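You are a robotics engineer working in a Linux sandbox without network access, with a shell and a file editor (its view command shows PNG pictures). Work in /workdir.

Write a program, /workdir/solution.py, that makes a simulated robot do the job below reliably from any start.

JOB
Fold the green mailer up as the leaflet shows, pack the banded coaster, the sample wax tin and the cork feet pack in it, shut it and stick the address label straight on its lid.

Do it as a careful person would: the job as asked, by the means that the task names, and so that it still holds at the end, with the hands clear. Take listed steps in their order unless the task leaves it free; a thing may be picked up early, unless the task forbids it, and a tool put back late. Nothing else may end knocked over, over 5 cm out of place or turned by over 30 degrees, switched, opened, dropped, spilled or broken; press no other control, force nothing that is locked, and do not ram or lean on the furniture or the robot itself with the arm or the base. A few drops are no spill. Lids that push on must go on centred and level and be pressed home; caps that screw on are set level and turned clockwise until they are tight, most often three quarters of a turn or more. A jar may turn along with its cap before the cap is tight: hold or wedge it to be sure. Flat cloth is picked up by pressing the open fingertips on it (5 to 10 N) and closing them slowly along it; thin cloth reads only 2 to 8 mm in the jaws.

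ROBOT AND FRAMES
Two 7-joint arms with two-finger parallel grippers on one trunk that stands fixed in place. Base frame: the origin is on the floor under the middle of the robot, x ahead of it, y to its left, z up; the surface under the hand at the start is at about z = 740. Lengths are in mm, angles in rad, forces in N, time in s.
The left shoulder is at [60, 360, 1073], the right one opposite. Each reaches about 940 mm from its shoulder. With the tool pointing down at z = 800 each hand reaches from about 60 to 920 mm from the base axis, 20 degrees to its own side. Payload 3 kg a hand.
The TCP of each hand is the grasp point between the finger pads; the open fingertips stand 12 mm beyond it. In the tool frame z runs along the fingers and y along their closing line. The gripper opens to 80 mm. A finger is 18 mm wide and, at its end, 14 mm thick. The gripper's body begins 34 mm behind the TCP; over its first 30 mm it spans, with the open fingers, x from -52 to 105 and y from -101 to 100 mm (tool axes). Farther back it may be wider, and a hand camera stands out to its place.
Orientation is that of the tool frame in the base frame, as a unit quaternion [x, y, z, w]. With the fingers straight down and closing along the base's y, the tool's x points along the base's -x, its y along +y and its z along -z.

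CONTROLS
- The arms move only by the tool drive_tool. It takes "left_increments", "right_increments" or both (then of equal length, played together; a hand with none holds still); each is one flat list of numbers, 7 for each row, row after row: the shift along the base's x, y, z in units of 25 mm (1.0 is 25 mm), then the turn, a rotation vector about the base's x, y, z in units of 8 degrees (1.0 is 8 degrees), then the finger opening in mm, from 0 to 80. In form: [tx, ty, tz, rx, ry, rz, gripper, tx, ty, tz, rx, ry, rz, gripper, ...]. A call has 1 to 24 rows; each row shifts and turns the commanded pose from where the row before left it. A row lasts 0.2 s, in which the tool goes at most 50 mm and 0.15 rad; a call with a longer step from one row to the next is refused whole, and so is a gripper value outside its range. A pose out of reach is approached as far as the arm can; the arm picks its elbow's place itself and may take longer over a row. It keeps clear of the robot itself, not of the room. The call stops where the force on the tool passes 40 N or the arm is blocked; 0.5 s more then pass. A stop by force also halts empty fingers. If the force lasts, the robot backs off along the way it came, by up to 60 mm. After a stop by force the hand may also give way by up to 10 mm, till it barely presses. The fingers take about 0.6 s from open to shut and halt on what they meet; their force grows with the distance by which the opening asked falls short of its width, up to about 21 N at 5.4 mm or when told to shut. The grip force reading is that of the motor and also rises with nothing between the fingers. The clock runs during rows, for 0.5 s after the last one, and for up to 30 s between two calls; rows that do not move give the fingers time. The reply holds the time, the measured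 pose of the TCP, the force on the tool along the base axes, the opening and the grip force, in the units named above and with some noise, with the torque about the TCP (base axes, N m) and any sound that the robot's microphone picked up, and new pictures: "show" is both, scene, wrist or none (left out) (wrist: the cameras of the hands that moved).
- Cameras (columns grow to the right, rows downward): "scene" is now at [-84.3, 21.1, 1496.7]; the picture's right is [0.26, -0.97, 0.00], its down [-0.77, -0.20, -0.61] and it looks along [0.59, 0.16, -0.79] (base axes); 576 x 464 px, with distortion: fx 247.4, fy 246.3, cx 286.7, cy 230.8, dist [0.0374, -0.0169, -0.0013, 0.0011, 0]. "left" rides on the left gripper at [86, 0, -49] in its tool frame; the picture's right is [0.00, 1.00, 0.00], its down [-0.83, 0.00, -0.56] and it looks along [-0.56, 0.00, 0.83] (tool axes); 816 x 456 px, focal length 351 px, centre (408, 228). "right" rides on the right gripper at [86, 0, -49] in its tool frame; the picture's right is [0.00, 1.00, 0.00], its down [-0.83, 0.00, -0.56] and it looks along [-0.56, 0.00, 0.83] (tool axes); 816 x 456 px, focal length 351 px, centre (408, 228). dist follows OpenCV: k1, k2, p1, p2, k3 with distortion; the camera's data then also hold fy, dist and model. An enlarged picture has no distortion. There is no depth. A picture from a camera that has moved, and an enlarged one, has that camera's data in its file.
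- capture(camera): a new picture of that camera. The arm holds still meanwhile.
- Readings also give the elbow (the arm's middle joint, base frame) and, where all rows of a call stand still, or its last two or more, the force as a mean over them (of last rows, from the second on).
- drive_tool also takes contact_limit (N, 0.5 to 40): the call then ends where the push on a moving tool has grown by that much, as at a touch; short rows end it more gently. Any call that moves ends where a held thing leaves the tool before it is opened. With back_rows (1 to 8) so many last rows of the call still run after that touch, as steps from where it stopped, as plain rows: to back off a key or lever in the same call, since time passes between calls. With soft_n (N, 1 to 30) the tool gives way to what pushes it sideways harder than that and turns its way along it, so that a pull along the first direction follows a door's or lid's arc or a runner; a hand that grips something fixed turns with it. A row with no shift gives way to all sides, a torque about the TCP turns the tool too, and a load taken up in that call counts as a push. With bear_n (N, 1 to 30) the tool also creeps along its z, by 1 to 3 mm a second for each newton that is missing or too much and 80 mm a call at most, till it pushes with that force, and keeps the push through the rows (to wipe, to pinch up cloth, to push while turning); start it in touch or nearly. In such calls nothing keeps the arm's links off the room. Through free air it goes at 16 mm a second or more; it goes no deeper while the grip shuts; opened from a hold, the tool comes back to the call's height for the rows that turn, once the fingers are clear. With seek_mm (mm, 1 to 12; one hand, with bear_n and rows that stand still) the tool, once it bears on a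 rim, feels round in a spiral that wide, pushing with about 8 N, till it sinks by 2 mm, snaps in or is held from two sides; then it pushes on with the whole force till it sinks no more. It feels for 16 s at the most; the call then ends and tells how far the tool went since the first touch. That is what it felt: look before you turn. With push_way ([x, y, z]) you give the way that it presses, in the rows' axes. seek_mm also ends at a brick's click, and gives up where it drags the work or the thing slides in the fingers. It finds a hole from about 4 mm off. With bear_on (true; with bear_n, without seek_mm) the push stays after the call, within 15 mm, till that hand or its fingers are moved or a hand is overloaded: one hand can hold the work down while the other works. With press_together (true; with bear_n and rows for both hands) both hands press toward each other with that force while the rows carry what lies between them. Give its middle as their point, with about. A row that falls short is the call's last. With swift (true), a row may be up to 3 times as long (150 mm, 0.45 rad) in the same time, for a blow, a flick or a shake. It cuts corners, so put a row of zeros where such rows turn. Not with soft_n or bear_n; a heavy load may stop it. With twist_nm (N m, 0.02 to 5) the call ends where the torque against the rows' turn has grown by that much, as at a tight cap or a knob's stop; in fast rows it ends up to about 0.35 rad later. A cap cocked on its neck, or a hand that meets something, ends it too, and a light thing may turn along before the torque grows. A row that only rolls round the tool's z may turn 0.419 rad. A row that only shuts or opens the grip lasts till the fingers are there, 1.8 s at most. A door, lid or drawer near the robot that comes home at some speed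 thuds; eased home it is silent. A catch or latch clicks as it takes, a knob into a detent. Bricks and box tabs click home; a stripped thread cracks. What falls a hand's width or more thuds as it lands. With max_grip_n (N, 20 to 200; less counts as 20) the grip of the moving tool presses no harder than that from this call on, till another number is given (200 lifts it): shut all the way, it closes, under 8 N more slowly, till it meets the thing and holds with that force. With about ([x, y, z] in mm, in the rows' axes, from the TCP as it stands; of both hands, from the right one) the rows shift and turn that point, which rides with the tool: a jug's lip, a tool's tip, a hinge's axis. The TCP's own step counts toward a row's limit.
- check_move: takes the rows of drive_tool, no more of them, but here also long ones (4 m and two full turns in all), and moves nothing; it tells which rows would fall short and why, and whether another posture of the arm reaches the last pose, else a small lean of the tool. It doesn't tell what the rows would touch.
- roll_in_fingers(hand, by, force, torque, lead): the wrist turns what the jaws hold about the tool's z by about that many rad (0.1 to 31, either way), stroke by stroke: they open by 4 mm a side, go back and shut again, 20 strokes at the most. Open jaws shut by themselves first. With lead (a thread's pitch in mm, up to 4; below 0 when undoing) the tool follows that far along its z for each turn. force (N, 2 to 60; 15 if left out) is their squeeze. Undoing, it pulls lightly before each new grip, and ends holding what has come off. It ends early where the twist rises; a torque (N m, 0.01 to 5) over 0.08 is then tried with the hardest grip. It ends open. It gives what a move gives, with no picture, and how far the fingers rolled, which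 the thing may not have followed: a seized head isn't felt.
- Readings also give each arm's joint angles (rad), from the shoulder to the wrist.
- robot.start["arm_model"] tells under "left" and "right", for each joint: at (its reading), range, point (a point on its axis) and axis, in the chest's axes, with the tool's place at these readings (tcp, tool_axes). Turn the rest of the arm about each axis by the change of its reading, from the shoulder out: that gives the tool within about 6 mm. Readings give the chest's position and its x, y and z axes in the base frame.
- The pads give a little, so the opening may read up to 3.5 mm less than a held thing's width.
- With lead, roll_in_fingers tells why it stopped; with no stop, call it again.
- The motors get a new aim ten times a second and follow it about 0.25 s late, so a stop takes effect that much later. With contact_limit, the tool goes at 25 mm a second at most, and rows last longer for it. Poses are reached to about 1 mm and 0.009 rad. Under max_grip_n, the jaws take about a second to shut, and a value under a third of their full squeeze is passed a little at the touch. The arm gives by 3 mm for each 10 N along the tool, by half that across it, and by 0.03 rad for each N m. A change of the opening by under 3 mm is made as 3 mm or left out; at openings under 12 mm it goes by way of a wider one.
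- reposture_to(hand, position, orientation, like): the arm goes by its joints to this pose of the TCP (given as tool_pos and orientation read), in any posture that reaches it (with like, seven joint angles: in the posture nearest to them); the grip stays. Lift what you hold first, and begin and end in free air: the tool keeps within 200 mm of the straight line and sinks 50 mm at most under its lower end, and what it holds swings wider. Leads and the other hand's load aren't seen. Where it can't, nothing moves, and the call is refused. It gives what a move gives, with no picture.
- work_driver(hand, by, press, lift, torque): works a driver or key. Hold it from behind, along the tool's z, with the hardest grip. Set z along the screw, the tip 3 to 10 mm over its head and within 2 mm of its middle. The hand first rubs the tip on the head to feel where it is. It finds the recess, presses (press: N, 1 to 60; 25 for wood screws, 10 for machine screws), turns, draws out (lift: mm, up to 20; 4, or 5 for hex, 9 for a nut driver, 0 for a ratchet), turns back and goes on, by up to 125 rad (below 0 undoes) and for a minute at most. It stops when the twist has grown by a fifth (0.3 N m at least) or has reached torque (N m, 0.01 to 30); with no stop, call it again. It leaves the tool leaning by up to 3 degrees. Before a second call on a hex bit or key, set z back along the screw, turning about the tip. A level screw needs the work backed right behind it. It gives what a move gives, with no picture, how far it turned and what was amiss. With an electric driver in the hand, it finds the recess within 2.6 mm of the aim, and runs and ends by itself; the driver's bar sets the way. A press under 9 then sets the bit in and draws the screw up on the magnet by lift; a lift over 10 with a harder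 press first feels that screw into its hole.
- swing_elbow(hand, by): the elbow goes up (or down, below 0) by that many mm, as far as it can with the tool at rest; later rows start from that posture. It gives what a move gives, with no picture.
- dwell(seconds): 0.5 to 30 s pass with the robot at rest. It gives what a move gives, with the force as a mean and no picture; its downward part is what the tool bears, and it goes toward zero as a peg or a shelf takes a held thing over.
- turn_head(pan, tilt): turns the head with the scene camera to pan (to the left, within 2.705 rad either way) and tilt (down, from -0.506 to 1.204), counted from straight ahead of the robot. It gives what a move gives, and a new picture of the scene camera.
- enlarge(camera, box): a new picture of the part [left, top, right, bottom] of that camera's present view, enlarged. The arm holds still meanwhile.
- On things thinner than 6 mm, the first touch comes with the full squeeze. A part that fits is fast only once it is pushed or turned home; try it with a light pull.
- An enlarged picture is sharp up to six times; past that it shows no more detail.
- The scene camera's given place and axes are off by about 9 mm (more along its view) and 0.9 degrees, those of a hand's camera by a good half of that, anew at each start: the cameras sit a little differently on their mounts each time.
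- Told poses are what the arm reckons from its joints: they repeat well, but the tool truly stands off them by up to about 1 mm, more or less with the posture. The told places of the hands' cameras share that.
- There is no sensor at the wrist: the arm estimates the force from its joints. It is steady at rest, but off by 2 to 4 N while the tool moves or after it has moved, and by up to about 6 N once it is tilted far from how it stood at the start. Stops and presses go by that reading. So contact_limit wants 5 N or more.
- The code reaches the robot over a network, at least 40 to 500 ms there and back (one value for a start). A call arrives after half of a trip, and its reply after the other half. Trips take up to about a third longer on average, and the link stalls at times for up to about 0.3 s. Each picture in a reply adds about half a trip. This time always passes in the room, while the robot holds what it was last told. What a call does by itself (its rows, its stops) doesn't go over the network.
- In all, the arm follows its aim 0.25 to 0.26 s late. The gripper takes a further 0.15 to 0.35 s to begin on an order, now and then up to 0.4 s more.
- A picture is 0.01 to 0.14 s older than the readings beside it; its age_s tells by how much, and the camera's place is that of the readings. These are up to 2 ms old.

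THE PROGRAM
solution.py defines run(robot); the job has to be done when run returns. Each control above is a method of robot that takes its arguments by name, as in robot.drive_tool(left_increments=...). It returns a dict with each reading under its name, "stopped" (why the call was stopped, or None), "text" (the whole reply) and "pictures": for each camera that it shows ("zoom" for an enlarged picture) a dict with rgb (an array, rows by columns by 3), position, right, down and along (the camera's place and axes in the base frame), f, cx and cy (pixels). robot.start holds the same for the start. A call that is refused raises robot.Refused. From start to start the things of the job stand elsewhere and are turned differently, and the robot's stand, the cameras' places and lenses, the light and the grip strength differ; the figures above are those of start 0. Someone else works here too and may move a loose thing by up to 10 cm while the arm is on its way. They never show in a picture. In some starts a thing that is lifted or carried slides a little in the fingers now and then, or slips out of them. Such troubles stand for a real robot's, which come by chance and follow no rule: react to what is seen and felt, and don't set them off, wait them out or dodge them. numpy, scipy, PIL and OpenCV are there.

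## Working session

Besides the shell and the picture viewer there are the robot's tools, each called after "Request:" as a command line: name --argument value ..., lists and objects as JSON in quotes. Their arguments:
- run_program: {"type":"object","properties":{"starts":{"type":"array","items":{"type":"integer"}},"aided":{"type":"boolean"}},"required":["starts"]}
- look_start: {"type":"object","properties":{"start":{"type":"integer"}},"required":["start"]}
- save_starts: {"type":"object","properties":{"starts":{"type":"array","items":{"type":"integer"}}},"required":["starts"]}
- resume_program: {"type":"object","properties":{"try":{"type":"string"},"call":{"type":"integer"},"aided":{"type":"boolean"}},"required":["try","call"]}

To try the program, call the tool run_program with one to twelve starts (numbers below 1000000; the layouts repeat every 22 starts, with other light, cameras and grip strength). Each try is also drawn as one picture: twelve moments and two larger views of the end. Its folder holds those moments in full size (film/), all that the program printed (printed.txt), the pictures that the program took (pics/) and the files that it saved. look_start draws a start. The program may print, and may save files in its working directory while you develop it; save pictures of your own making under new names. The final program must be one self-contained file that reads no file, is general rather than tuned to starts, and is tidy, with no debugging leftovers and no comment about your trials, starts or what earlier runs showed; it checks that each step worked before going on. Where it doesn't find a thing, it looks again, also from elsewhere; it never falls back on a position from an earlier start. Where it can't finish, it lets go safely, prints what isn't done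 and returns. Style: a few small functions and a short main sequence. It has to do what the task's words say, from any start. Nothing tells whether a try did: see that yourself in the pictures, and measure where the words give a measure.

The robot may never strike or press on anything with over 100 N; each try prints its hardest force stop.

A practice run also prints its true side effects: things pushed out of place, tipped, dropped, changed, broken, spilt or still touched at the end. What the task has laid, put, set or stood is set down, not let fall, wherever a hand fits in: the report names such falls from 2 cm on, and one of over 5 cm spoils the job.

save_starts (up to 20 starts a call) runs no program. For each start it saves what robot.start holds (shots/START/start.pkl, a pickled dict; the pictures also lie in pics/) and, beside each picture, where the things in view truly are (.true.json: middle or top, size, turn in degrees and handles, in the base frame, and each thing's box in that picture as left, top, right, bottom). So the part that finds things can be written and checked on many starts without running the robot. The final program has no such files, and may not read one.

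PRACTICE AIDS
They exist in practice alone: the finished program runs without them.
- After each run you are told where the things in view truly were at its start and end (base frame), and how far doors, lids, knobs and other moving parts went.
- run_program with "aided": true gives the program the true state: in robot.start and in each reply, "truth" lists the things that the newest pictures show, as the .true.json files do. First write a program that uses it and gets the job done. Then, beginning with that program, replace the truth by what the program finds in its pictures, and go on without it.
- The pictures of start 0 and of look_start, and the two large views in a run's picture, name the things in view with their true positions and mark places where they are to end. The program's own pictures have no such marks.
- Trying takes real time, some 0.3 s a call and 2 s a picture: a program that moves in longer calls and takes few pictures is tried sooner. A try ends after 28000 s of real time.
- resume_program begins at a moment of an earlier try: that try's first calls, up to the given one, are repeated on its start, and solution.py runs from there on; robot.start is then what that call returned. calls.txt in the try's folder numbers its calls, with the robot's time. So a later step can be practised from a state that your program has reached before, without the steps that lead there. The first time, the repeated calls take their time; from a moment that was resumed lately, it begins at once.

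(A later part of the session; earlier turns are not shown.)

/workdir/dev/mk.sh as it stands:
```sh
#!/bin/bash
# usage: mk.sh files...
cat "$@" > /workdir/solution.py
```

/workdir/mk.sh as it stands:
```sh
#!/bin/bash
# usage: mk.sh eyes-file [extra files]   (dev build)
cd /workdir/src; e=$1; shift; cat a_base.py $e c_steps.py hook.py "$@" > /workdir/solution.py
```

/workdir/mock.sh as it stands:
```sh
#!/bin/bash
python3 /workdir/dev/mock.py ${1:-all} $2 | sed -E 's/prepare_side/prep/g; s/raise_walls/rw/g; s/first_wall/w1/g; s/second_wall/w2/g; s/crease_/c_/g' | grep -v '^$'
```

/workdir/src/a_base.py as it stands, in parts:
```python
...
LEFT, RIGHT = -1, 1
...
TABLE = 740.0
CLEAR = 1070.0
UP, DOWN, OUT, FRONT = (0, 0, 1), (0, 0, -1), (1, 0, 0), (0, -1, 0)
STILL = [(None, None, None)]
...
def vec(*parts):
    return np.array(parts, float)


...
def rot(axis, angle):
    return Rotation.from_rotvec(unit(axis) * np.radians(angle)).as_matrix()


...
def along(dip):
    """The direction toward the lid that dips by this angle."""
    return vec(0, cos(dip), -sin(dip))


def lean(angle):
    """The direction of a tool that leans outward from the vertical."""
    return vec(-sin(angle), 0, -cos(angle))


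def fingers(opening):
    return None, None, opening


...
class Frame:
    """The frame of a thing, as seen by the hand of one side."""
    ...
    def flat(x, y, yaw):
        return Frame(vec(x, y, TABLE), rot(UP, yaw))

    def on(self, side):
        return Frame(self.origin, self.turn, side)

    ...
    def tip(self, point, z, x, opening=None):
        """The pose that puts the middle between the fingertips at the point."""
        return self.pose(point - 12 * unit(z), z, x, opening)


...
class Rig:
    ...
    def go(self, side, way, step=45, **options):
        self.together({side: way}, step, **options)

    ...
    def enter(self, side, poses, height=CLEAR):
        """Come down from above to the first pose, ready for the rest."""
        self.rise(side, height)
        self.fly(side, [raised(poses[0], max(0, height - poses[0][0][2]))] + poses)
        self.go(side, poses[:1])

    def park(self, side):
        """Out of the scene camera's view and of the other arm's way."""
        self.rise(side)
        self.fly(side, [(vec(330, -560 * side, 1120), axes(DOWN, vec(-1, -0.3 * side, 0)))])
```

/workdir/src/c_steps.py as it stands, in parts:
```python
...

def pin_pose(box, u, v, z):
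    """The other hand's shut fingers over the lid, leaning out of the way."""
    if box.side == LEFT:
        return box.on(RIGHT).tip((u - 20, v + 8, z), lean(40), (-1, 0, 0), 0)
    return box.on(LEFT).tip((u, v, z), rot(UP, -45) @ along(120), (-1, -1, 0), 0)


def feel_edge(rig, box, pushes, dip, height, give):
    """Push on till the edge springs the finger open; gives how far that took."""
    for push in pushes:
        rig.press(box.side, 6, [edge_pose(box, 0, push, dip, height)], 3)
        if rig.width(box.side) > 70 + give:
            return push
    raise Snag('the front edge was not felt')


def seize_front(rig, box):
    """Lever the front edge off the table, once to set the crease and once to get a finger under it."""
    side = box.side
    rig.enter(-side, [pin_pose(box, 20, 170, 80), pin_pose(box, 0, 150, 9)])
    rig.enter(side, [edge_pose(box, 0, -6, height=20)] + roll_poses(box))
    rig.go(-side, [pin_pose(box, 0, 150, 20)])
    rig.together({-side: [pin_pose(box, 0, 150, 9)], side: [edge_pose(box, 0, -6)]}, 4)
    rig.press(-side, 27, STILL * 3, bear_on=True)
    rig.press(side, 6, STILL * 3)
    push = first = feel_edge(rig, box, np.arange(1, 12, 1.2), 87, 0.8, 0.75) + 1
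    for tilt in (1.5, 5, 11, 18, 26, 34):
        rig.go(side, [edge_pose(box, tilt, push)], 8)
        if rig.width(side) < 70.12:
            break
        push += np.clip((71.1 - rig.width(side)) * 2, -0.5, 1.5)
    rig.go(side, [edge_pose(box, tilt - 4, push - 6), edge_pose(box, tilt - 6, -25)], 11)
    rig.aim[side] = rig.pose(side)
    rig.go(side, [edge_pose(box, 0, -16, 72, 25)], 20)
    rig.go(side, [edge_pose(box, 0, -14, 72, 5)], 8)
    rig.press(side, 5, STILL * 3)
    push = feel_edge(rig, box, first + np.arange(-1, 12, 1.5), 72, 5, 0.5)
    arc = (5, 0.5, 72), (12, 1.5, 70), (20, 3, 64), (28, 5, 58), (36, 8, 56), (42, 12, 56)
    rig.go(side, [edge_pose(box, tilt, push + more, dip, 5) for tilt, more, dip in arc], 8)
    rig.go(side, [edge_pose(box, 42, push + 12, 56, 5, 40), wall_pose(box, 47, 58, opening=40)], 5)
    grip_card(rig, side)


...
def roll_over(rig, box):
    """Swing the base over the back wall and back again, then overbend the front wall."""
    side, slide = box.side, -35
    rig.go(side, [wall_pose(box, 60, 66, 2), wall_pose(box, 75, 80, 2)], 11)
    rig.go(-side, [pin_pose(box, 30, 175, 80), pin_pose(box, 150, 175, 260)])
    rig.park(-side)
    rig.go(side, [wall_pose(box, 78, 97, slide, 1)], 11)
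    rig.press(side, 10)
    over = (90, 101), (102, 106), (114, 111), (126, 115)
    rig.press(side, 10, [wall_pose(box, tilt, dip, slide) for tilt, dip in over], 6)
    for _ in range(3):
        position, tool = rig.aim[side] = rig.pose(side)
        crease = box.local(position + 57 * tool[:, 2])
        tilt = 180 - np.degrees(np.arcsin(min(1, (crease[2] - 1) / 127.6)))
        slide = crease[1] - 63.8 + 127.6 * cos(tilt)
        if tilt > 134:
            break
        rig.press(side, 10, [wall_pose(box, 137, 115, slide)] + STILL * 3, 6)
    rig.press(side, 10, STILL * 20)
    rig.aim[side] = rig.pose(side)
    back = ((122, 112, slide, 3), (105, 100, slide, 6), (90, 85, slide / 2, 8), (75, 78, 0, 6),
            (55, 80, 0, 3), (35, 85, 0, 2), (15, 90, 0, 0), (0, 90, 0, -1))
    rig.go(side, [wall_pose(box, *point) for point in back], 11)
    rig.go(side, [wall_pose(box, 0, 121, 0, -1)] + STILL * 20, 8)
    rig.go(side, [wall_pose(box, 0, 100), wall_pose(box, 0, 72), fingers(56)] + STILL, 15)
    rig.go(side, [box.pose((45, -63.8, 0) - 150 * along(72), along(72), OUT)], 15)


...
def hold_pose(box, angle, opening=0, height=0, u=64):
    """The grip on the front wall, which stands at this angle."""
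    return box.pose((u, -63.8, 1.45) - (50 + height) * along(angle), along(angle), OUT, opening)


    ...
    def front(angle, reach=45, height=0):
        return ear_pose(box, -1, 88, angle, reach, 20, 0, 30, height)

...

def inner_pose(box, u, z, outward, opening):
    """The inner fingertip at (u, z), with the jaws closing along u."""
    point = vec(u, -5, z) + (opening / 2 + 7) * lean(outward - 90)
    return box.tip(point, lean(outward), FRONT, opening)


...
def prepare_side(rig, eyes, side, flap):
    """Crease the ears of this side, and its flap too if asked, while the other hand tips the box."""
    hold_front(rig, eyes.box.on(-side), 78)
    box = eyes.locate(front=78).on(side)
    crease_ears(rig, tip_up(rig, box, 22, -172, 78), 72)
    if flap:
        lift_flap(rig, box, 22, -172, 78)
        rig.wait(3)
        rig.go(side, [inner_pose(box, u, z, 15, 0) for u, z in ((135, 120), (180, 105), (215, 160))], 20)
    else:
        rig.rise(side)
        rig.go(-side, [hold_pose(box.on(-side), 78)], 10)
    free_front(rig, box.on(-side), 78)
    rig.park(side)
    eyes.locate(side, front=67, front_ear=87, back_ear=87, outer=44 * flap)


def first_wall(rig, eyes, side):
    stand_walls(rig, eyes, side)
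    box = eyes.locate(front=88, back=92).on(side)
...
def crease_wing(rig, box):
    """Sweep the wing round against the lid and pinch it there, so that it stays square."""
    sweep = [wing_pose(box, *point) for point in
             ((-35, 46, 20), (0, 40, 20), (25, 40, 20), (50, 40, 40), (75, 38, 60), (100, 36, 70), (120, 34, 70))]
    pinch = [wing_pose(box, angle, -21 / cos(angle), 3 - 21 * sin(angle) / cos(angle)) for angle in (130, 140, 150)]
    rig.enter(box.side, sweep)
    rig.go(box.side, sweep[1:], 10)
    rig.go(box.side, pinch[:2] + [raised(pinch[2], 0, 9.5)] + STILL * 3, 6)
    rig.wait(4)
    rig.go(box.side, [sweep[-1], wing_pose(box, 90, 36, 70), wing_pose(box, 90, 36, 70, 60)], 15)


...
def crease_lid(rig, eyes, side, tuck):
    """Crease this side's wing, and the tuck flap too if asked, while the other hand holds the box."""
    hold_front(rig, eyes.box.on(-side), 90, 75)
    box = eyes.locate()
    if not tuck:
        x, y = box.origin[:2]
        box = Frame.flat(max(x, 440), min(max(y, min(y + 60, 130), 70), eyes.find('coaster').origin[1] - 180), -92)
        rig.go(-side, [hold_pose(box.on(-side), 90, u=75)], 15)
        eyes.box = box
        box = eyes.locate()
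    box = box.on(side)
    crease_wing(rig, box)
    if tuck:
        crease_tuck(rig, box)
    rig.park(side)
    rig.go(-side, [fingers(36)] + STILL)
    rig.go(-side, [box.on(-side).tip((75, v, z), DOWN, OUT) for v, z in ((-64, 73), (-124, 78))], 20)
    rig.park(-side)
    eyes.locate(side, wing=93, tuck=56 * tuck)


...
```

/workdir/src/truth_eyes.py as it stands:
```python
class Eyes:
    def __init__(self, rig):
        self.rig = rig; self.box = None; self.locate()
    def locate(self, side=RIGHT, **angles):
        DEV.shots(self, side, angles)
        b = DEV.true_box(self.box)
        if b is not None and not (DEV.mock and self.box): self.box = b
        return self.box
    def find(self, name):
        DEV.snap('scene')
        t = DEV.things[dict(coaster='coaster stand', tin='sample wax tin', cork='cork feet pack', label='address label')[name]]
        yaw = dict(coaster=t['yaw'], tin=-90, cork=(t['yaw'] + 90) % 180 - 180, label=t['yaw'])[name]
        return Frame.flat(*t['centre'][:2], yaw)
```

```bash
cd /workdir/src; python3 - <<'E'
s=open('c_steps.py').read()
a=s.index('def pin_pose'); b=s.index('def feel_edge')
s=s[:a]+'''def pin_pose(box, height):
    """The other hand's shut fingers over the lid, leaning out of the way."""
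    if box.side == LEFT:
        return box.on(RIGHT).tip((-30, 156, 9 + height), lean(40), (-1, 0, 0), 0)
    return box.on(LEFT).tip((0, 150, 9 + height), rot(UP, -45) @ along(120), (-1, -1, 0), 0)


'''+s[b:]
s=s.replace("rig.enter(-side, [pin_pose(box, 20, 170, 80), pin_pose(box, 0, 150, 9)])","rig.enter(-side, [pin_pose(box, 11), pin_pose(box, 0)])")
s=s.replace("    rig.go(-side, [pin_pose(box, 0, 150, 20)])\n","").replace("pin_pose(box, 0, 150, 9)","pin_pose(box, 0)")
s=s.replace("    rig.go(-side, [pin_pose(box, 30, 175, 80), pin_pose(box, 150, 175, 260)])\n","    position = pin_pose(box, 60)[0] + box.on(-side).axes @ (40, 12, 0)\n    rig.go(-side, [(position, None, None), (position + box.on(-side).axes @ (70, 0, 120), None, None)])\n")
s=s.replace("Frame.flat(max(x, 440), min(max(y, min(y + 60, 130), 70), eyes.find('coaster').origin[1] - 180), -92)","Frame.flat(max(x, 405), min(max(y, np.clip(y + 75, 70, 160)), eyes.find('coaster').origin[1] - 175), -93)")
s=s.replace("((-35, 46, 20), (0, 40, 20)","((-27, 46, 20), (0, 40, 20)")
s=s.replace('''    rig.park(side)
    rig.go(-side, [fingers(36)] + STILL)''','''    rig.park(side)
    if tuck:
        x, y = box.origin[:2]
        box = eyes.box = Frame.flat(max(x, 470), max(y - 80, 20), -88)
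        rig.go(-side, [hold_pose(box.on(-side), 90, u=75)], 15)
    rig.go(-side, [fingers(36)] + STILL)''')
open('c_steps.py','w').write(s)
E
cd ..; ./mk.sh truth_eyes.py; ./mock.sh
```

```text
L0 [smooth_label:9 t=571 n=286] rw/seize_front:3> r:leaf/f- -4; prep/lift_flap:8> r:leaf/body -2; prep/lift_flap:10> r:leaf/body -0, r:leaf/Body 8; prep:8> r:leaf/Body 5, r:leaf/body 0; w1:3> r:leaf/body -5, r:leaf/Body -13; w1:4> r:leaf/Body -8; w1:5> r:leaf/Body -3; c_lid/c_wing:5> r:leaf/Body -19; c_lid/c_wing:6> r:leaf/Body -19; c_lid/c_wing:9> r:leaf/Body 4, r:leaf/body 4
L1 [smooth_label:9 t=572 n=286] prep/tip_up:1> l:coas/cam 4; prep/lift_flap:10> l:coas/cam 4
L2 [smooth_label:9 t=572 n=286] 
L3 [smooth_label:9 t=572 n=286] take_label:6> l:swing -318
L4 [smooth_label:9 t=572 n=286] 
L5 [smooth_label:9 t=573 n=286] take_label:6> l:swing -350
L6 [smooth_label:9 t=572 n=286] w1:12> r:sink -173
L7 [smooth_label:9 t=572 n=286] 
L8 [smooth_label:9 t=571 n=286] take_label:6> l:swing -306
L9 [smooth_label:9 t=572 n=286] 
L10 [smooth_label:9 t=572 n=286] take_label:6> l:swing -307
L11 [smooth_label:9 t=573 n=286] take_label:6> l:swing -311
```

```bash
cd /workdir/src; python3 - <<'E'
s=open('c_steps.py').read()
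s=s.replace('''def inner_pose(box, u, z, outward, opening):
    """The inner fingertip at (u, z), with the jaws closing along u."""
    point = vec(u, -5, z) + (opening / 2 + 7) * lean(outward - 90)''','''def inner_pose(box, u, z, outward, opening):
    """The inner fingertip at (u, z), with the jaws closing along u; far out it keeps to the front."""
    point = vec(u, np.interp(u, (130, 210), (-5, -32)), z) + (opening / 2 + 7) * lean(outward - 90)''')
open('c_steps.py','w').write(s)
E
sed -i 's/CLEAR = 1070.0/CLEAR = 1080.0/' a_base.py; cd ..; ./mk.sh truth_eyes.py; ./mock.sh 0,1,2,6,7,10; cat > log.sh <<'E'
#!/bin/bash
# log.sh [n-th last runs] [width] [pattern]
for d in $(ls -d /workdir/runs/* | tail -${1:-1}); do echo $d; grep -v '^~' $d/log.txt | cut -f1 | grep -E "${3:-.}" | sed -E 's/prepare_side/prep/g; s/raise_walls/rw/g; s/first_wall/w1/g; s/second_wall/w2/g; s/crease_/c_/g' | cut -c1-${2:-200}; done
E
chmod +x log.sh
```

```text
L0 [smooth_label:9 t=573 n=286] rw/seize_front:3> r:leaf/f- 0; w1:3> r:leaf/Body -2; w1:4> r:leaf/body 3; w1:5> r:leaf/Body 6; w2/lift_flap:8> l:j4 0.02, l:own sh/wrist -5; w2/lift_flap:10> l:j4 0.02, l:own sh/wrist -5; c_lid/c_wing:5> r:leaf/Body -19; c_lid/c_wing:6> r:leaf/Body -19; c_lid/c_wing:9> r:leaf/Body 4, r:leaf/body 4
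L1 [smooth_label:9 t=574 n=286] prep/tip_up:1> l:coas/cam 4; prep/lift_flap:10> l:coas/cam 4
L2 [smooth_label:9 t=573 n=286] 
L6 [smooth_label:9 t=573 n=286] prep:8> r:j4 0.00; w1/stand_walls:6> r:j7 0.03; w1/stand_walls:15> r:j7 0.03; w1:3> r:j7 0.03; w1:5> r:j7 0.03; w1/roll_wall:2> r:j7 0.00; w1/roll_wall:3> r:j7 0.01; w1/lock_wall:3> r:j7 0.01; w1/lock_wall:5> r:j7 0.01; w1/lock_wall:8> r:j7 0.02; w1:12> r:j7 0.03
L7 [smooth_label:9 t=574 n=286] 
L10 [smooth_label:9 t=573 n=286] w1:3> r:feed/f- 2; take_label:6> l:swing -307
```

```bash
cd /workdir/src; python3 - <<'E'
s=open('c_steps.py').read()
s=s.replace('''    """The inner fingertip at (u, z), with the jaws closing along u; far out it keeps to the front."""
    point = vec(u, np.interp(u, (130, 210), (-5, -32)), z) + (opening / 2 + 7) * lean(outward - 90)''','''    """The inner fingertip at (u, z); it keeps to the front of a flap that points at the leaflet."""
    shy = np.interp(u, (130, 210), (0, 27)) * np.interp(box.yaw, (-75, -65), (0, box.side == RIGHT))
    point = vec(u, -5 - shy, z) + (opening / 2 + 7) * lean(outward - 90)''')
s=s.replace("min(max(y, np.clip(y + 75, 70, 160)), eyes.find('coaster').origin[1] - 175), -93)","min(max(y + 65, 70), eyes.find('coaster').origin[1] - 175), -93)")
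s=s.replace("max(y - 80, 20), -88)","max(y - 110, 20), -88)")
open('c_steps.py','w').write(s)
E
cd ..; ./mk.sh truth_eyes.py; ./mock.sh 0,1,6,7
```

```text
L0 [smooth_label:9 t=574 n=286] rw/seize_front:3> r:leaf/f- 0; w1:3> r:leaf/Body -2; w1:4> r:leaf/body 3; w1:5> r:leaf/Body 6
L1 [smooth_label:9 t=574 n=286] prep/tip_up:1> l:coas/cam 4; prep/lift_flap:10> l:coas/cam 4
L6 [smooth_label:9 t=573 n=286] w1:12> r:sink -181
L7 [smooth_label:9 t=574 n=286] 
```

Request:
run_program --starts '[1]' --aided true

```text
start 1: the program ran to its end; ended at 166 s after 90 calls; force stops 1, the hardest at 40 N; side effects: pk box front is still touched; picture: runs/099_start1/film.png
truly, at the start (base frame, mm): green mailer middle [410.0, 85.0, 741.0], turned -99.0 degrees; banded coaster middle [322.0, 318.0, 791.0], turned -90.0 degrees; green mailer inside top [414.0, 84.0, 743.0], turned -99.0 degrees; sample wax tin middle [341.0, 425.0, 748.0], turned -175.0 degrees; cork feet pack middle [503.0, 432.0, 748.0], turned 126.0 degrees; address label middle [426.0, -325.0, 815.0], turned -77.0 degrees; green mailer left inner wall middle [443.0, 292.0, 741.0], turned to 0.0 degrees (shut 90.0, open 0.0); green mailer left wall top middle [437.0, 257.0, 741.0], turned to 0.0 degrees (shut 90.0, open 0.0); coaster stand middle [322.0, 318.0, 748.0], turned -80.0 degrees; green mailer tuck flap middle [693.0, 40.0, 741.0], turned to -0.0 degrees (shut 90.0, open 0.0); green mailer right lid wing middle [584.0, -61.0, 741.0], turned to 0.0 degrees (shut 90.0, open 0.0); green mailer left outer wall middle [432.0, 220.0, 741.0], turned to 0.0 degrees (shut 90.0, open 0.0); green mailer lid middle [601.0, 55.0, 741.0], turned to -0.0 degrees (shut 90.0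, open 0.0); green mailer left front ear middle [335.0, 227.0, 741.0], turned to -0.0 degrees (shut 90.0, open 0.0); green mailer left back ear middle [525.0, 197.0, 741.0], turned to 0.0 degrees (shut 90.0, open 0.0); mailer leaflet middle [650.0, -335.0, 873.0], turned -94.0 degrees
truly, at the end (base frame, mm): green mailer middle [405.0, 84.0, 742.0], turned -99.0 degrees; green mailer inside top [409.0, 83.0, 743.0], turned -99.0 degrees; sample wax tin middle [341.0, 425.0, 748.0], turned -175.0 degrees; address label middle [426.0, -325.0, 815.0], turned -77.0 degrees; green mailer front wall middle [335.0, 95.0, 774.0], turned to 77.7 degrees (shut 90.0, open 0.0); green mailer left front ear middle [356.0, 222.0, 773.0], turned to 1.3 degrees (shut 90.0, open 0.0); green mailer left outer wall middle [426.0, 219.0, 742.0], turned to 0.2 degrees (shut 90.0, open 0.0); green mailer right front ear middle [315.0, -33.0, 773.0], turned to -0.0 degrees (shut 90.0, open 0.0); green mailer left back ear middle [476.0, 184.0, 782.0], turned to 69.4 degrees (shut 90.0, open 0.0); green mailer left wall top middle [432.0, 255.0, 742.0], turned to -0.0 degrees (shut 90.0, open 0.0); green mailer back wall middle [483.0, 72.0, 772.0], turned to 63.4 degrees (shut 90.0, open 0.0); coaster stand middle [322.0, 318.0, 748.0], turned -80.0 degrees; green mailer left inner wall middle [438.0, 291.0, 742.0], turned to -0.0 degrees (shut 90.0, open 0.0); green mailer right outer wall middle [384.0, -52.0, 742.0], turned to 0.0 degrees (shut 90.0, open 0.0); green mailer right wall top middle [378.0, -88.0, 742.0], turned to 1.0 degrees (shut 90.0, open 0.0); green mailer right back ear middle [463.0, -56.0, 770.0], turned to 0.0 degrees (shut 90.0, open 0.0)
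truly, parts that move: green mailer left inner wall turns from 90 (shut) to 0 (open) degrees: 0 at the start, 0 to 0 on the way, -0 at the end; green mailer left wall top turns from 90 (shut) to 0 (open) degrees: 0 at the start, 0 to 0 on the way, -0 at the end; green mailer tuck flap turns from 90 (shut) to 0 (open) degrees: -0 at the start, -0 to 1.3 on the way, 1.1 at the end; green mailer right lid wing turns from 90 (shut) to 0 (open) degrees: 0 at the start, 0 to 0.4 on the way, 0.4 at the end; green mailer left outer wall turns from 90 (shut) to 0 (open) degrees: 0 at the start, -0.2 to 0.4 on the way, 0.2 at the end; green mailer lid turns from 90 (shut) to 0 (open) degrees: -0 at the start, -0.2 to 11.5 on the way, -0.1 at the end; green mailer left front ear turns from 90 (shut) to 0 (open) degrees: -0 at the start, -0 to 1.4 on the way, 1.3 at the end; green mailer left back ear turns from 90 (shut) to 0 (open) degrees: 0 at the start, 0 to 136.4 on the way, 69.4 at the end
```

```bash
cd /workdir; ./log.sh
```

```text
/workdir/runs/099_start1
@3  |  | [410, 85, 741] -99.0 0 L [0 0 0] 80.0 R [0 2 2] 80.0
@50 rw |  | [408, 83, 741] -99.0 0 L [ 0 -1 -1] 0.0 R [-1  0  1] 55.6
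@56 prep | BW=61 FW=76 | [410, 82, 742] -99.0 0 L [-1  0  0] 0.0 R [-1 -1  2] 2.2
@74 prep | BW=65 FW=63 | [404, 82, 741] -99.0 0 L [-1  0 -1] 0.0 R [-1  0  3] 44.2
@81 prep | BW=63 FW=78 LBE=69 | [405, 84, 742] -99.0 0 L [-1 -2  0] 2.7 R [1 0 2] 44.2
#86 NOTE prep/tip_up:1 ['stopped in row 1 (left hand): the force on the tool passed its limit at 40 N (the readings are from after the stop); the commanded pose is now the measured one']
#86 prep/tip_up:1 | BW=63 FW=78 LBE=69 | [405, 84, 742] -99.0 0 L [ 0 -1  0] 2.6 R [0 0 2] 44.2 
SNAG a move was stopped: stopped in row 1 (left hand): the force on the tool passed its limit at 40 N (the readings are from after the stop); the commanded pose is now the measured one
| BW=63 FW=78 LBE=69 | [405, 84, 742] -99.0 0 L [ 0 -1  0] 2.6 R [0 0 2] 44.2
```

```bash
cd /workdir && ls -la . src dev && cat src/a_base.py
```

```text
.:
total 88
drwxr-xr-x   8 agent agent  4096 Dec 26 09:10 .
drwxr-xr-x  22 root  root   4096 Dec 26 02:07 ..
drwxr-xr-x   2 agent agent  4096 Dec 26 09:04 dev
-rwxr-xr-x   1 agent agent   307 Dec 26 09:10 log.sh
-rwxr-xr-x   1 agent agent   159 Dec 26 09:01 mk.sh
-rwxr-xr-x   1 agent agent   177 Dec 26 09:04 mock.sh
drwxr-xr-x   2 agent agent  4096 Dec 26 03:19 pics
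drwxr-xr-x 113 agent agent  4096 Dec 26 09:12 runs
drwxr-xr-x  14 agent agent  4096 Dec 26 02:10 shots
-rw-r--r--   1 agent agent 44487 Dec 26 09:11 solution.py
drwxr-xr-x   2 agent agent  4096 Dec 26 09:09 src
drwxr-xr-x   3 agent agent  4096 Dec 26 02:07 start0

dev:
total 308
drwxr-xr-x 2 agent agent  4096 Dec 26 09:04 .
drwxr-xr-x 8 agent agent  4096 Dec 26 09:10 ..
-rw-r--r-- 1 agent agent  2137 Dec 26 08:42 arm.py
-rw-r--r-- 1 agent agent  1031 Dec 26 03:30 cal.py
-rw-r--r-- 1 agent agent   223 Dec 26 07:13 data.py
-rw-r--r-- 1 agent agent  1006 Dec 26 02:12 e1.py
-rw-r--r-- 1 agent agent  1555 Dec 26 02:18 e2.py
-rw-r--r-- 1 agent agent  1857 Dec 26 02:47 e3.py
-rw-r--r-- 1 agent agent  1449 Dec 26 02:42 e4.py
-rw-r--r-- 1 agent agent  1123 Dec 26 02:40 e5.py
-rw-r--r-- 1 agent agent  1979 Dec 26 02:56 e6.py
-rw-r--r-- 1 agent agent  1875 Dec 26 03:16 f1.py
-rw-r--r-- 1 agent agent  1204 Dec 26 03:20 f2.py
-rw-r--r-- 1 agent agent  1424 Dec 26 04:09 f3.py
-rw-r--r-- 1 agent agent  1933 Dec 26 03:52 f4.py
-rw-r--r-- 1 agent agent  1903 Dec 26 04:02 f5.py
-rw-r--r-- 1 agent agent  1182 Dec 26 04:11 g1.py
-rw-r--r-- 1 agent agent   904 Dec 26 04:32 g2.py
-rw-r--r-- 1 agent agent  1046 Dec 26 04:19 g3.py
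-rw-r--r-- 1 agent agent  4987 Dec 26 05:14 geo.py
-rw-r--r-- 1 agent agent  1533 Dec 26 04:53 h1.py
-rw-r--r-- 1 agent agent   993 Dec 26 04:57 h2.py
-rw-r--r-- 1 agent agent  1085 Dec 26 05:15 i1.py
-rw-r--r-- 1 agent agent   774 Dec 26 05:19 i2.py
-rw-r--r-- 1 agent agent   817 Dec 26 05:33 i3.py
-rw-r--r-- 1 agent agent  1203 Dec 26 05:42 i4.py
-rw-r--r-- 1 agent agent   941 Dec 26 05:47 i5.py
-rw-r--r-- 1 agent agent   487 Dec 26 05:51 i6.py
-rw-r--r-- 1 agent agent   504 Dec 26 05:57 i7.py
-rw-r--r-- 1 agent agent   857 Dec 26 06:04 i8.py
-rw-r--r-- 1 agent agent   355 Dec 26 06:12 j1.py
-rw-r--r-- 1 agent agent   744 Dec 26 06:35 j2.py
-rw-r--r-- 1 agent agent   760 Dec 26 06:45 j3.py
-rw-r--r-- 1 agent agent   101 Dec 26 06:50 k0.py
-rw-r--r-- 1 agent agent   917 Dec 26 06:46 k1.py
-rw-r--r-- 1 agent agent   909 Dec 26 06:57 k2.py
-rw-r--r-- 1 agent agent   724 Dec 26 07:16 k3.py
-rw-r--r-- 1 agent agent  1049 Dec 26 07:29 k4.py
-rw-r--r-- 1 agent agent   901 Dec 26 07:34 k5.py
-rw-r--r-- 1 agent agent   740 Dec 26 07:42 k6.py
-rw-r--r-- 1 agent agent   613 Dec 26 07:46 k7.py
-rw-r--r-- 1 agent agent   464 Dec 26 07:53 k8.py
-rw-r--r-- 1 agent agent   674 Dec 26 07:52 k9.py
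-rw-r--r-- 1 agent agent  1770 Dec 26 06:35 kin.py
-rwxr-xr-x 1 agent agent   166 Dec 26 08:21 l2.sh
-rwxr-xr-x 1 agent agent   120 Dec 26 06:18 last.sh
-rw-r--r-- 1 agent agent  1404 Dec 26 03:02 lay.py
-rw-r--r-- 1 agent agent   896 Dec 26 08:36 lb.py
-rw-r--r-- 1 agent agent  3487 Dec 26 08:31 ld.py
-rw-r--r-- 1 agent agent  4839 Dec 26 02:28 lib0.py
-rw-r--r-- 1 agent agent 12720 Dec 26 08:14 lib1.py
-rw-r--r-- 1 agent agent   767 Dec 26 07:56 m1.py
-rw-r--r-- 1 agent agent   681 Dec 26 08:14 m2.py
-rw-r--r-- 1 agent agent   405 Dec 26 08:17 m3.py
-rw-r--r-- 1 agent agent   466 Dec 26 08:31 m4.py
-rw-r--r-- 1 agent agent  1025 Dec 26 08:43 m5.py
-rw-r--r-- 1 agent agent  1700 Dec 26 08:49 m6.py
-rw-r--r-- 1 agent agent  1578 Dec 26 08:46 m7.py
-rwxr-xr-x 1 agent agent    68 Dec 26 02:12 mk.sh
-rw-r--r-- 1 agent agent  7699 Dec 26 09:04 mock.py
-rw-r--r-- 1 agent agent  2849 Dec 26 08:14 pk.py
-rw-r--r-- 1 agent agent  2045 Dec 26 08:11 pl.py
-rw-r--r-- 1 agent agent   904 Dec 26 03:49 plan.py
-rw-r--r-- 1 agent agent   422 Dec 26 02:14 rect.py
-rw-r--r-- 1 agent agent   546 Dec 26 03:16 sheet.py
-rw-r--r-- 1 agent agent  7615 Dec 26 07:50 st.py
-rw-r--r-- 1 agent agent  1518 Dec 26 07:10 survey.py
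-rw-r--r-- 1 agent agent  1263 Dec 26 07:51 t1.py
-rw-r--r-- 1 agent agent   995 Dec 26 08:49 t2.py
-rw-r--r-- 1 agent agent   530 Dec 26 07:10 vs.py

src:
total 60
drwxr-xr-x 2 agent agent  4096 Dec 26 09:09 .
drwxr-xr-x 8 agent agent  4096 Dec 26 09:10 ..
-rw-r--r-- 1 agent agent 12026 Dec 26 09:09 a_base.py
-rw-r--r-- 1 agent agent 23930 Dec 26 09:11 c_steps.py
-rw-r--r-- 1 agent agent  7890 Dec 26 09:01 hook.py
-rw-r--r-- 1 agent agent   433 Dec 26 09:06 t.py
-rw-r--r-- 1 agent agent   641 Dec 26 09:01 truth_eyes.py
"""Fold the green mailer, pack it, shut it and stick the label on.

Lengths are in mm and angles in degrees. The mailer's frame has its origin under the middle of
the base, u to the robot's right, v toward the lid and z up. Most steps are written for the
right hand and are mirrored in u for the left one. A pose is (TCP, tool axes, finger opening).
"""
import cv2
import numpy as np
from scipy.optimize import minimize
from scipy.spatial.transform import Rotation

LEFT, RIGHT = -1, 1
HAND = {LEFT: 'left', RIGHT: 'right'}
TABLE = 740.0
CLEAR = 1080.0
UP, DOWN, OUT, FRONT = (0, 0, 1), (0, 0, -1), (1, 0, 0), (0, -1, 0)
STILL = [(None, None, None)]


class Snag(Exception):
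    """A step did not go as it should."""


# ---------------------------------------------------------------- geometry

def vec(*parts):
    return np.array(parts, float)


def unit(v):
    return np.asarray(v, float) / np.linalg.norm(v)


def sin(angle):
    return np.sin(np.radians(angle))


def cos(angle):
    return np.cos(np.radians(angle))


def rot(axis, angle):
    return Rotation.from_rotvec(unit(axis) * np.radians(angle)).as_matrix()


def axes(z, x):
    """Tool axes with the fingers along z and the camera on the side of x."""
    z = unit(z)
    x = unit(x - z * np.dot(x, z))
    return np.column_stack([x, np.cross(z, x), z])


def along(dip):
    """The direction toward the lid that dips by this angle."""
    return vec(0, cos(dip), -sin(dip))


def lean(angle):
    """The direction of a tool that leans outward from the vertical."""
    return vec(-sin(angle), 0, -cos(angle))


def fingers(opening):
    return None, None, opening


def raised(pose, height, opening=None):
    return pose[0] + vec(0, 0, height), pose[1], pose[2] if opening is None else opening


def between(start, end, step, turn):
    """Poses after start up to end, at most a step and a turn (rad) apart."""
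    shift = end[0] - start[0]
    spin = Rotation.from_matrix(end[1] @ start[1].T).as_rotvec()
    count = max(1, int(np.ceil(max(np.linalg.norm(shift) / step, np.linalg.norm(spin) / turn))))
    return [(start[0] + shift * k / count, Rotation.from_rotvec(spin * k / count).as_matrix() @ start[1])
            for k in range(1, count + 1)]


class Frame:
    """The frame of a thing, as seen by the hand of one side."""

    def __init__(self, origin, turn, side=RIGHT):
        self.origin, self.turn, self.side = origin, turn, side
        self.axes = turn @ np.diag([side, 1, 1])
        self.yaw = np.degrees(np.arctan2(turn[1, 0], turn[0, 0]))

    @staticmethod
    def flat(x, y, yaw):
        return Frame(vec(x, y, TABLE), rot(UP, yaw))

    def on(self, side):
        return Frame(self.origin, self.turn, side)

    def tipped(self, angle, pivot):
        """With this side raised, turned about the line u = pivot on the table."""
        spin, point = rot(-self.side * self.turn[:, 1], angle), self.at((pivot, 0, 0))
        return Frame(point + spin @ (self.origin - point), spin @ self.turn, self.side)

    def at(self, point):
        return self.origin + np.asarray(point, float) @ self.axes.T

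    def local(self, point):
        return (point - self.origin) @ self.axes

    def pose(self, point, z, x, opening=None):
        return self.at(point), axes(self.axes @ z, self.axes @ x), opening

    def tip(self, point, z, x, opening=None):
        """The pose that puts the middle between the fingertips at the point."""
        return self.pose(point - 12 * unit(z), z, x, opening)


# ---------------------------------------------------------------- the robot

class Arm:
    """Kinematics of one arm, to choose the posture in which a step begins."""

    def __init__(self, start, side):
        model, chest = start['arm_model'][HAND[side]], vec(*start['chest position'])
        turn = np.array(start['chest axes']).T
        self.side, self.zero = side, vec(*model['at'])
        self.points = np.array(model['point']) @ turn.T + chest
        self.axes = np.array([unit(turn @ axis) for axis in model['axis']])
        self.low, self.high = np.array(model['range']).T
        self.tcp = turn @ model['tcp'] + chest
        self.tool = Rotation.from_matrix(turn @ np.array(model['tool_axes']).T).as_matrix()

    def forward(self, joints):
        turn, shift, points, directions = np.eye(3), np.zeros(3), [], []
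        spins = Rotation.from_rotvec(self.axes * (joints - self.zero)[:, None]).as_matrix()
        for point, axis, spin in zip(self.points, self.axes, spins):
            points.append(turn @ point + shift)
            directions.append(turn @ axis)
            shift, turn = shift + turn @ (point - spin @ point), turn @ spin
        return np.array(points), np.array(directions), turn @ self.tcp + shift, turn @ self.tool

    def swivel(self, points):
        """How far the elbow is swung outward, and the axis of that swing."""
        axis, elbow = unit(points[5] - points[1]), points[3] - points[1]
        out = unit(np.cross(axis, UP))
        return np.degrees(np.arctan2(self.side * elbow @ out, elbow @ np.cross(out, axis))), axis

    def solve(self, pose, joints, swivel=None, rounds=60):
        """Joints near the given ones for the pose, and by how much they miss it."""
        for _ in range(rounds):
            points, directions, tcp, tool = self.forward(joints)
            error = np.r_[(pose[0] - tcp) / 300, Rotation.from_matrix(pose[1] @ tool.T).as_rotvec()]
            rates = np.vstack([np.cross(directions, tcp - points).T / 300, directions.T])
            if swivel is not None:
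                now, axis = self.swivel(points)
                error = np.r_[error, 0.1 * np.radians(swivel - now)]
                rates = np.vstack([rates, 0.1 * self.side * np.r_[directions[:3] @ axis, 0, 0, 0, 0]])
            step = rates.T @ np.linalg.solve(rates @ rates.T + 1e-4 * np.eye(len(error)), error)
            joints = np.clip(joints + step / max(1, abs(step).max() / 0.3), self.low, self.high)
            if abs(step).max() < 1e-3:
                break
        return joints, 300 * np.linalg.norm(error)

    def strain(self, joints, poses):
        """How near the arm comes to its limits on the way through the poses."""
        worst = 0
        for pose in poses[:1] + [p for a, b in zip(poses, poses[1:]) for p in between(a, b, 60, 0.3)]:
            joints, miss = self.solve(pose, joints, rounds=8)
            margin = min((joints - self.low).min(), (self.high - joints).min())
            swing = abs(self.swivel(self.forward(joints)[0])[0] - 56)
            worst = max(worst, miss + 40 * max(0, 0.25 - margin) + 20 * max(0, 0.25 - abs(joints[5]))
                        + 0.05 * swing + 0.2 * max(0, swing - 28))
        return worst

    def postures(self, poses, now):
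        """(cost, joints) for the first pose, best first."""
        found = []
        for roll in (-2.4, 0.6):
            joints = vec(-0.9, 0.9, 1.7, 2.2, -0.95, 1.3, roll)
            for swivel in (50, 35, 20, 65, 80, 95):
                joints, miss = self.solve(poses[0], joints, swivel)
                twin = joints * (1, -1, 1, 1, 1, 1, 1) - np.pi * np.sign(joints) * (1, 0, 1, 0, 0, 0, 0)
                for option in (joints, twin):
                    if miss < 3 and (self.low <= option).all() and (option <= self.high).all() \
                            and (option[1] > 0 or now[1] < -0.3):
                        found.append((self.strain(option, poses) + abs(option - now)[:3].max(), option))
        return sorted(found, key=lambda item: item[0])


class Rig:
    """The two arms, driven through poses in the base frame."""

    def __init__(self, robot):
        self.robot, self.state = robot, robot.start
        self.arms = {side: Arm(robot.start, side) for side in HAND}
        self.aim = {side: self.pose(side) for side in HAND}
        self.opening = {side: min(80.0, self.width(side)) for side in HAND}
        self.clicks = 0

    def pose(self, side):
        return (vec(*self.state[HAND[side] + '_tool_pos']),
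                Rotation.from_quat(self.state[HAND[side] + '_orientation']).as_matrix())

    def width(self, side):
        return self.state[HAND[side] + '_grip_width']

    def force(self, side):
        return np.linalg.norm(self.state[HAND[side] + '_contact_force'])

    def postures(self, side, poses):
        return self.arms[side].postures(poses, vec(*self.state[HAND[side] + '_joint angles']))

    def cost(self, side, poses):
        found = self.postures(side, poses)
        return found[0][0] if found else np.inf

    def rows(self, side, way, step, turn):
        rows = []
        for position, tool, opening in way:
            now = self.aim[side]
            goal = now[0] if position is None else position, now[1] if tool is None else tool
            if opening is not None:
                self.opening[side] = opening
            poses = between(now, goal, step, turn)
            spin = Rotation.from_matrix(poses[0][1] @ now[1].T).as_rotvec(degrees=True)
            rows += [[*(poses[0][0] - now[0]) / 25, *spin / 8, self.opening[side]]] * len(poses)
            self.aim[side] = goal
        return rows

    def together(self, ways, step=45, turn=0.14, **options):
        """Drive each hand through its poses; None in a pose leaves that part as it is."""
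        rows = {side: self.rows(side, way, step, turn) for side, way in ways.items()}
        count = max(map(len, rows.values()))
        for side in rows:
            rows[side] += [[0] * 6 + [self.opening[side]]] * (count - len(rows[side]))
        for first in range(0, count, 24):
            part = {HAND[side] + '_increments': np.ravel(rows[side][first:first + 24]).astype(float).tolist()
                    for side in rows}
            self.state = self.robot.drive_tool(**part, **options)
            self.clicks += str(self.state.get('heard')).count('click')
            if self.state['stopped']:
                self.aim.update({side: self.pose(side) for side in rows})
                raise Snag('a move was stopped: %s' % self.state['stopped'])
        for side in rows:
            miss = np.linalg.norm(self.pose(side)[0] - self.aim[side][0])
            if miss > 16 or (miss > 3 and self.force(side) < 6):
                self.aim[side] = self.pose(side)

    def go(self, side, way, step=45, **options):
        self.together({side: way}, step, **options)

    def press(self, side, force, way=STILL * 8, step=45, **options):
        """Drive on while the hand bears down with this force."""
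        self.go(side, way, step, bear_n=force, push_way=list(DOWN), **options)

    def wait(self, seconds):
        self.state = self.robot.dwell(seconds=seconds)

    def rise(self, side, height=CLEAR):
        position, tool = self.pose(side)
        if position[2] < height - 5:
            self.aim[side] = position, tool
            self.go(side, [(vec(*position[:2], height), None, None)])

    def fly(self, side, poses):
        """Go by the joints to the first pose, in the posture that best suits the rest."""
        position, tool = poses[0][:2]
        for _, joints in self.postures(side, poses)[:6]:
            try:
                self.state = self.robot.reposture_to(
                    hand=HAND[side], position=position.tolist(), like=joints.tolist(),
                    orientation=Rotation.from_matrix(tool).as_quat().tolist())
            except self.robot.Refused:
                continue
            self.aim[side] = position, tool
            return
        raise Snag('the %s arm finds no way to its place' % HAND[side])

    def enter(self, side, poses, height=CLEAR):
        """Come down from above to the first pose, ready for the rest."""
        self.rise(side, height)
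        self.fly(side, [raised(poses[0], max(0, height - poses[0][0][2]))] + poses)
        self.go(side, poses[:1])

    def park(self, side):
        """Out of the scene camera's view and of the other arm's way."""
        self.rise(side)
        self.fly(side, [(vec(330, -560 * side, 1120), axes(DOWN, vec(-1, -0.3 * side, 0)))])
```

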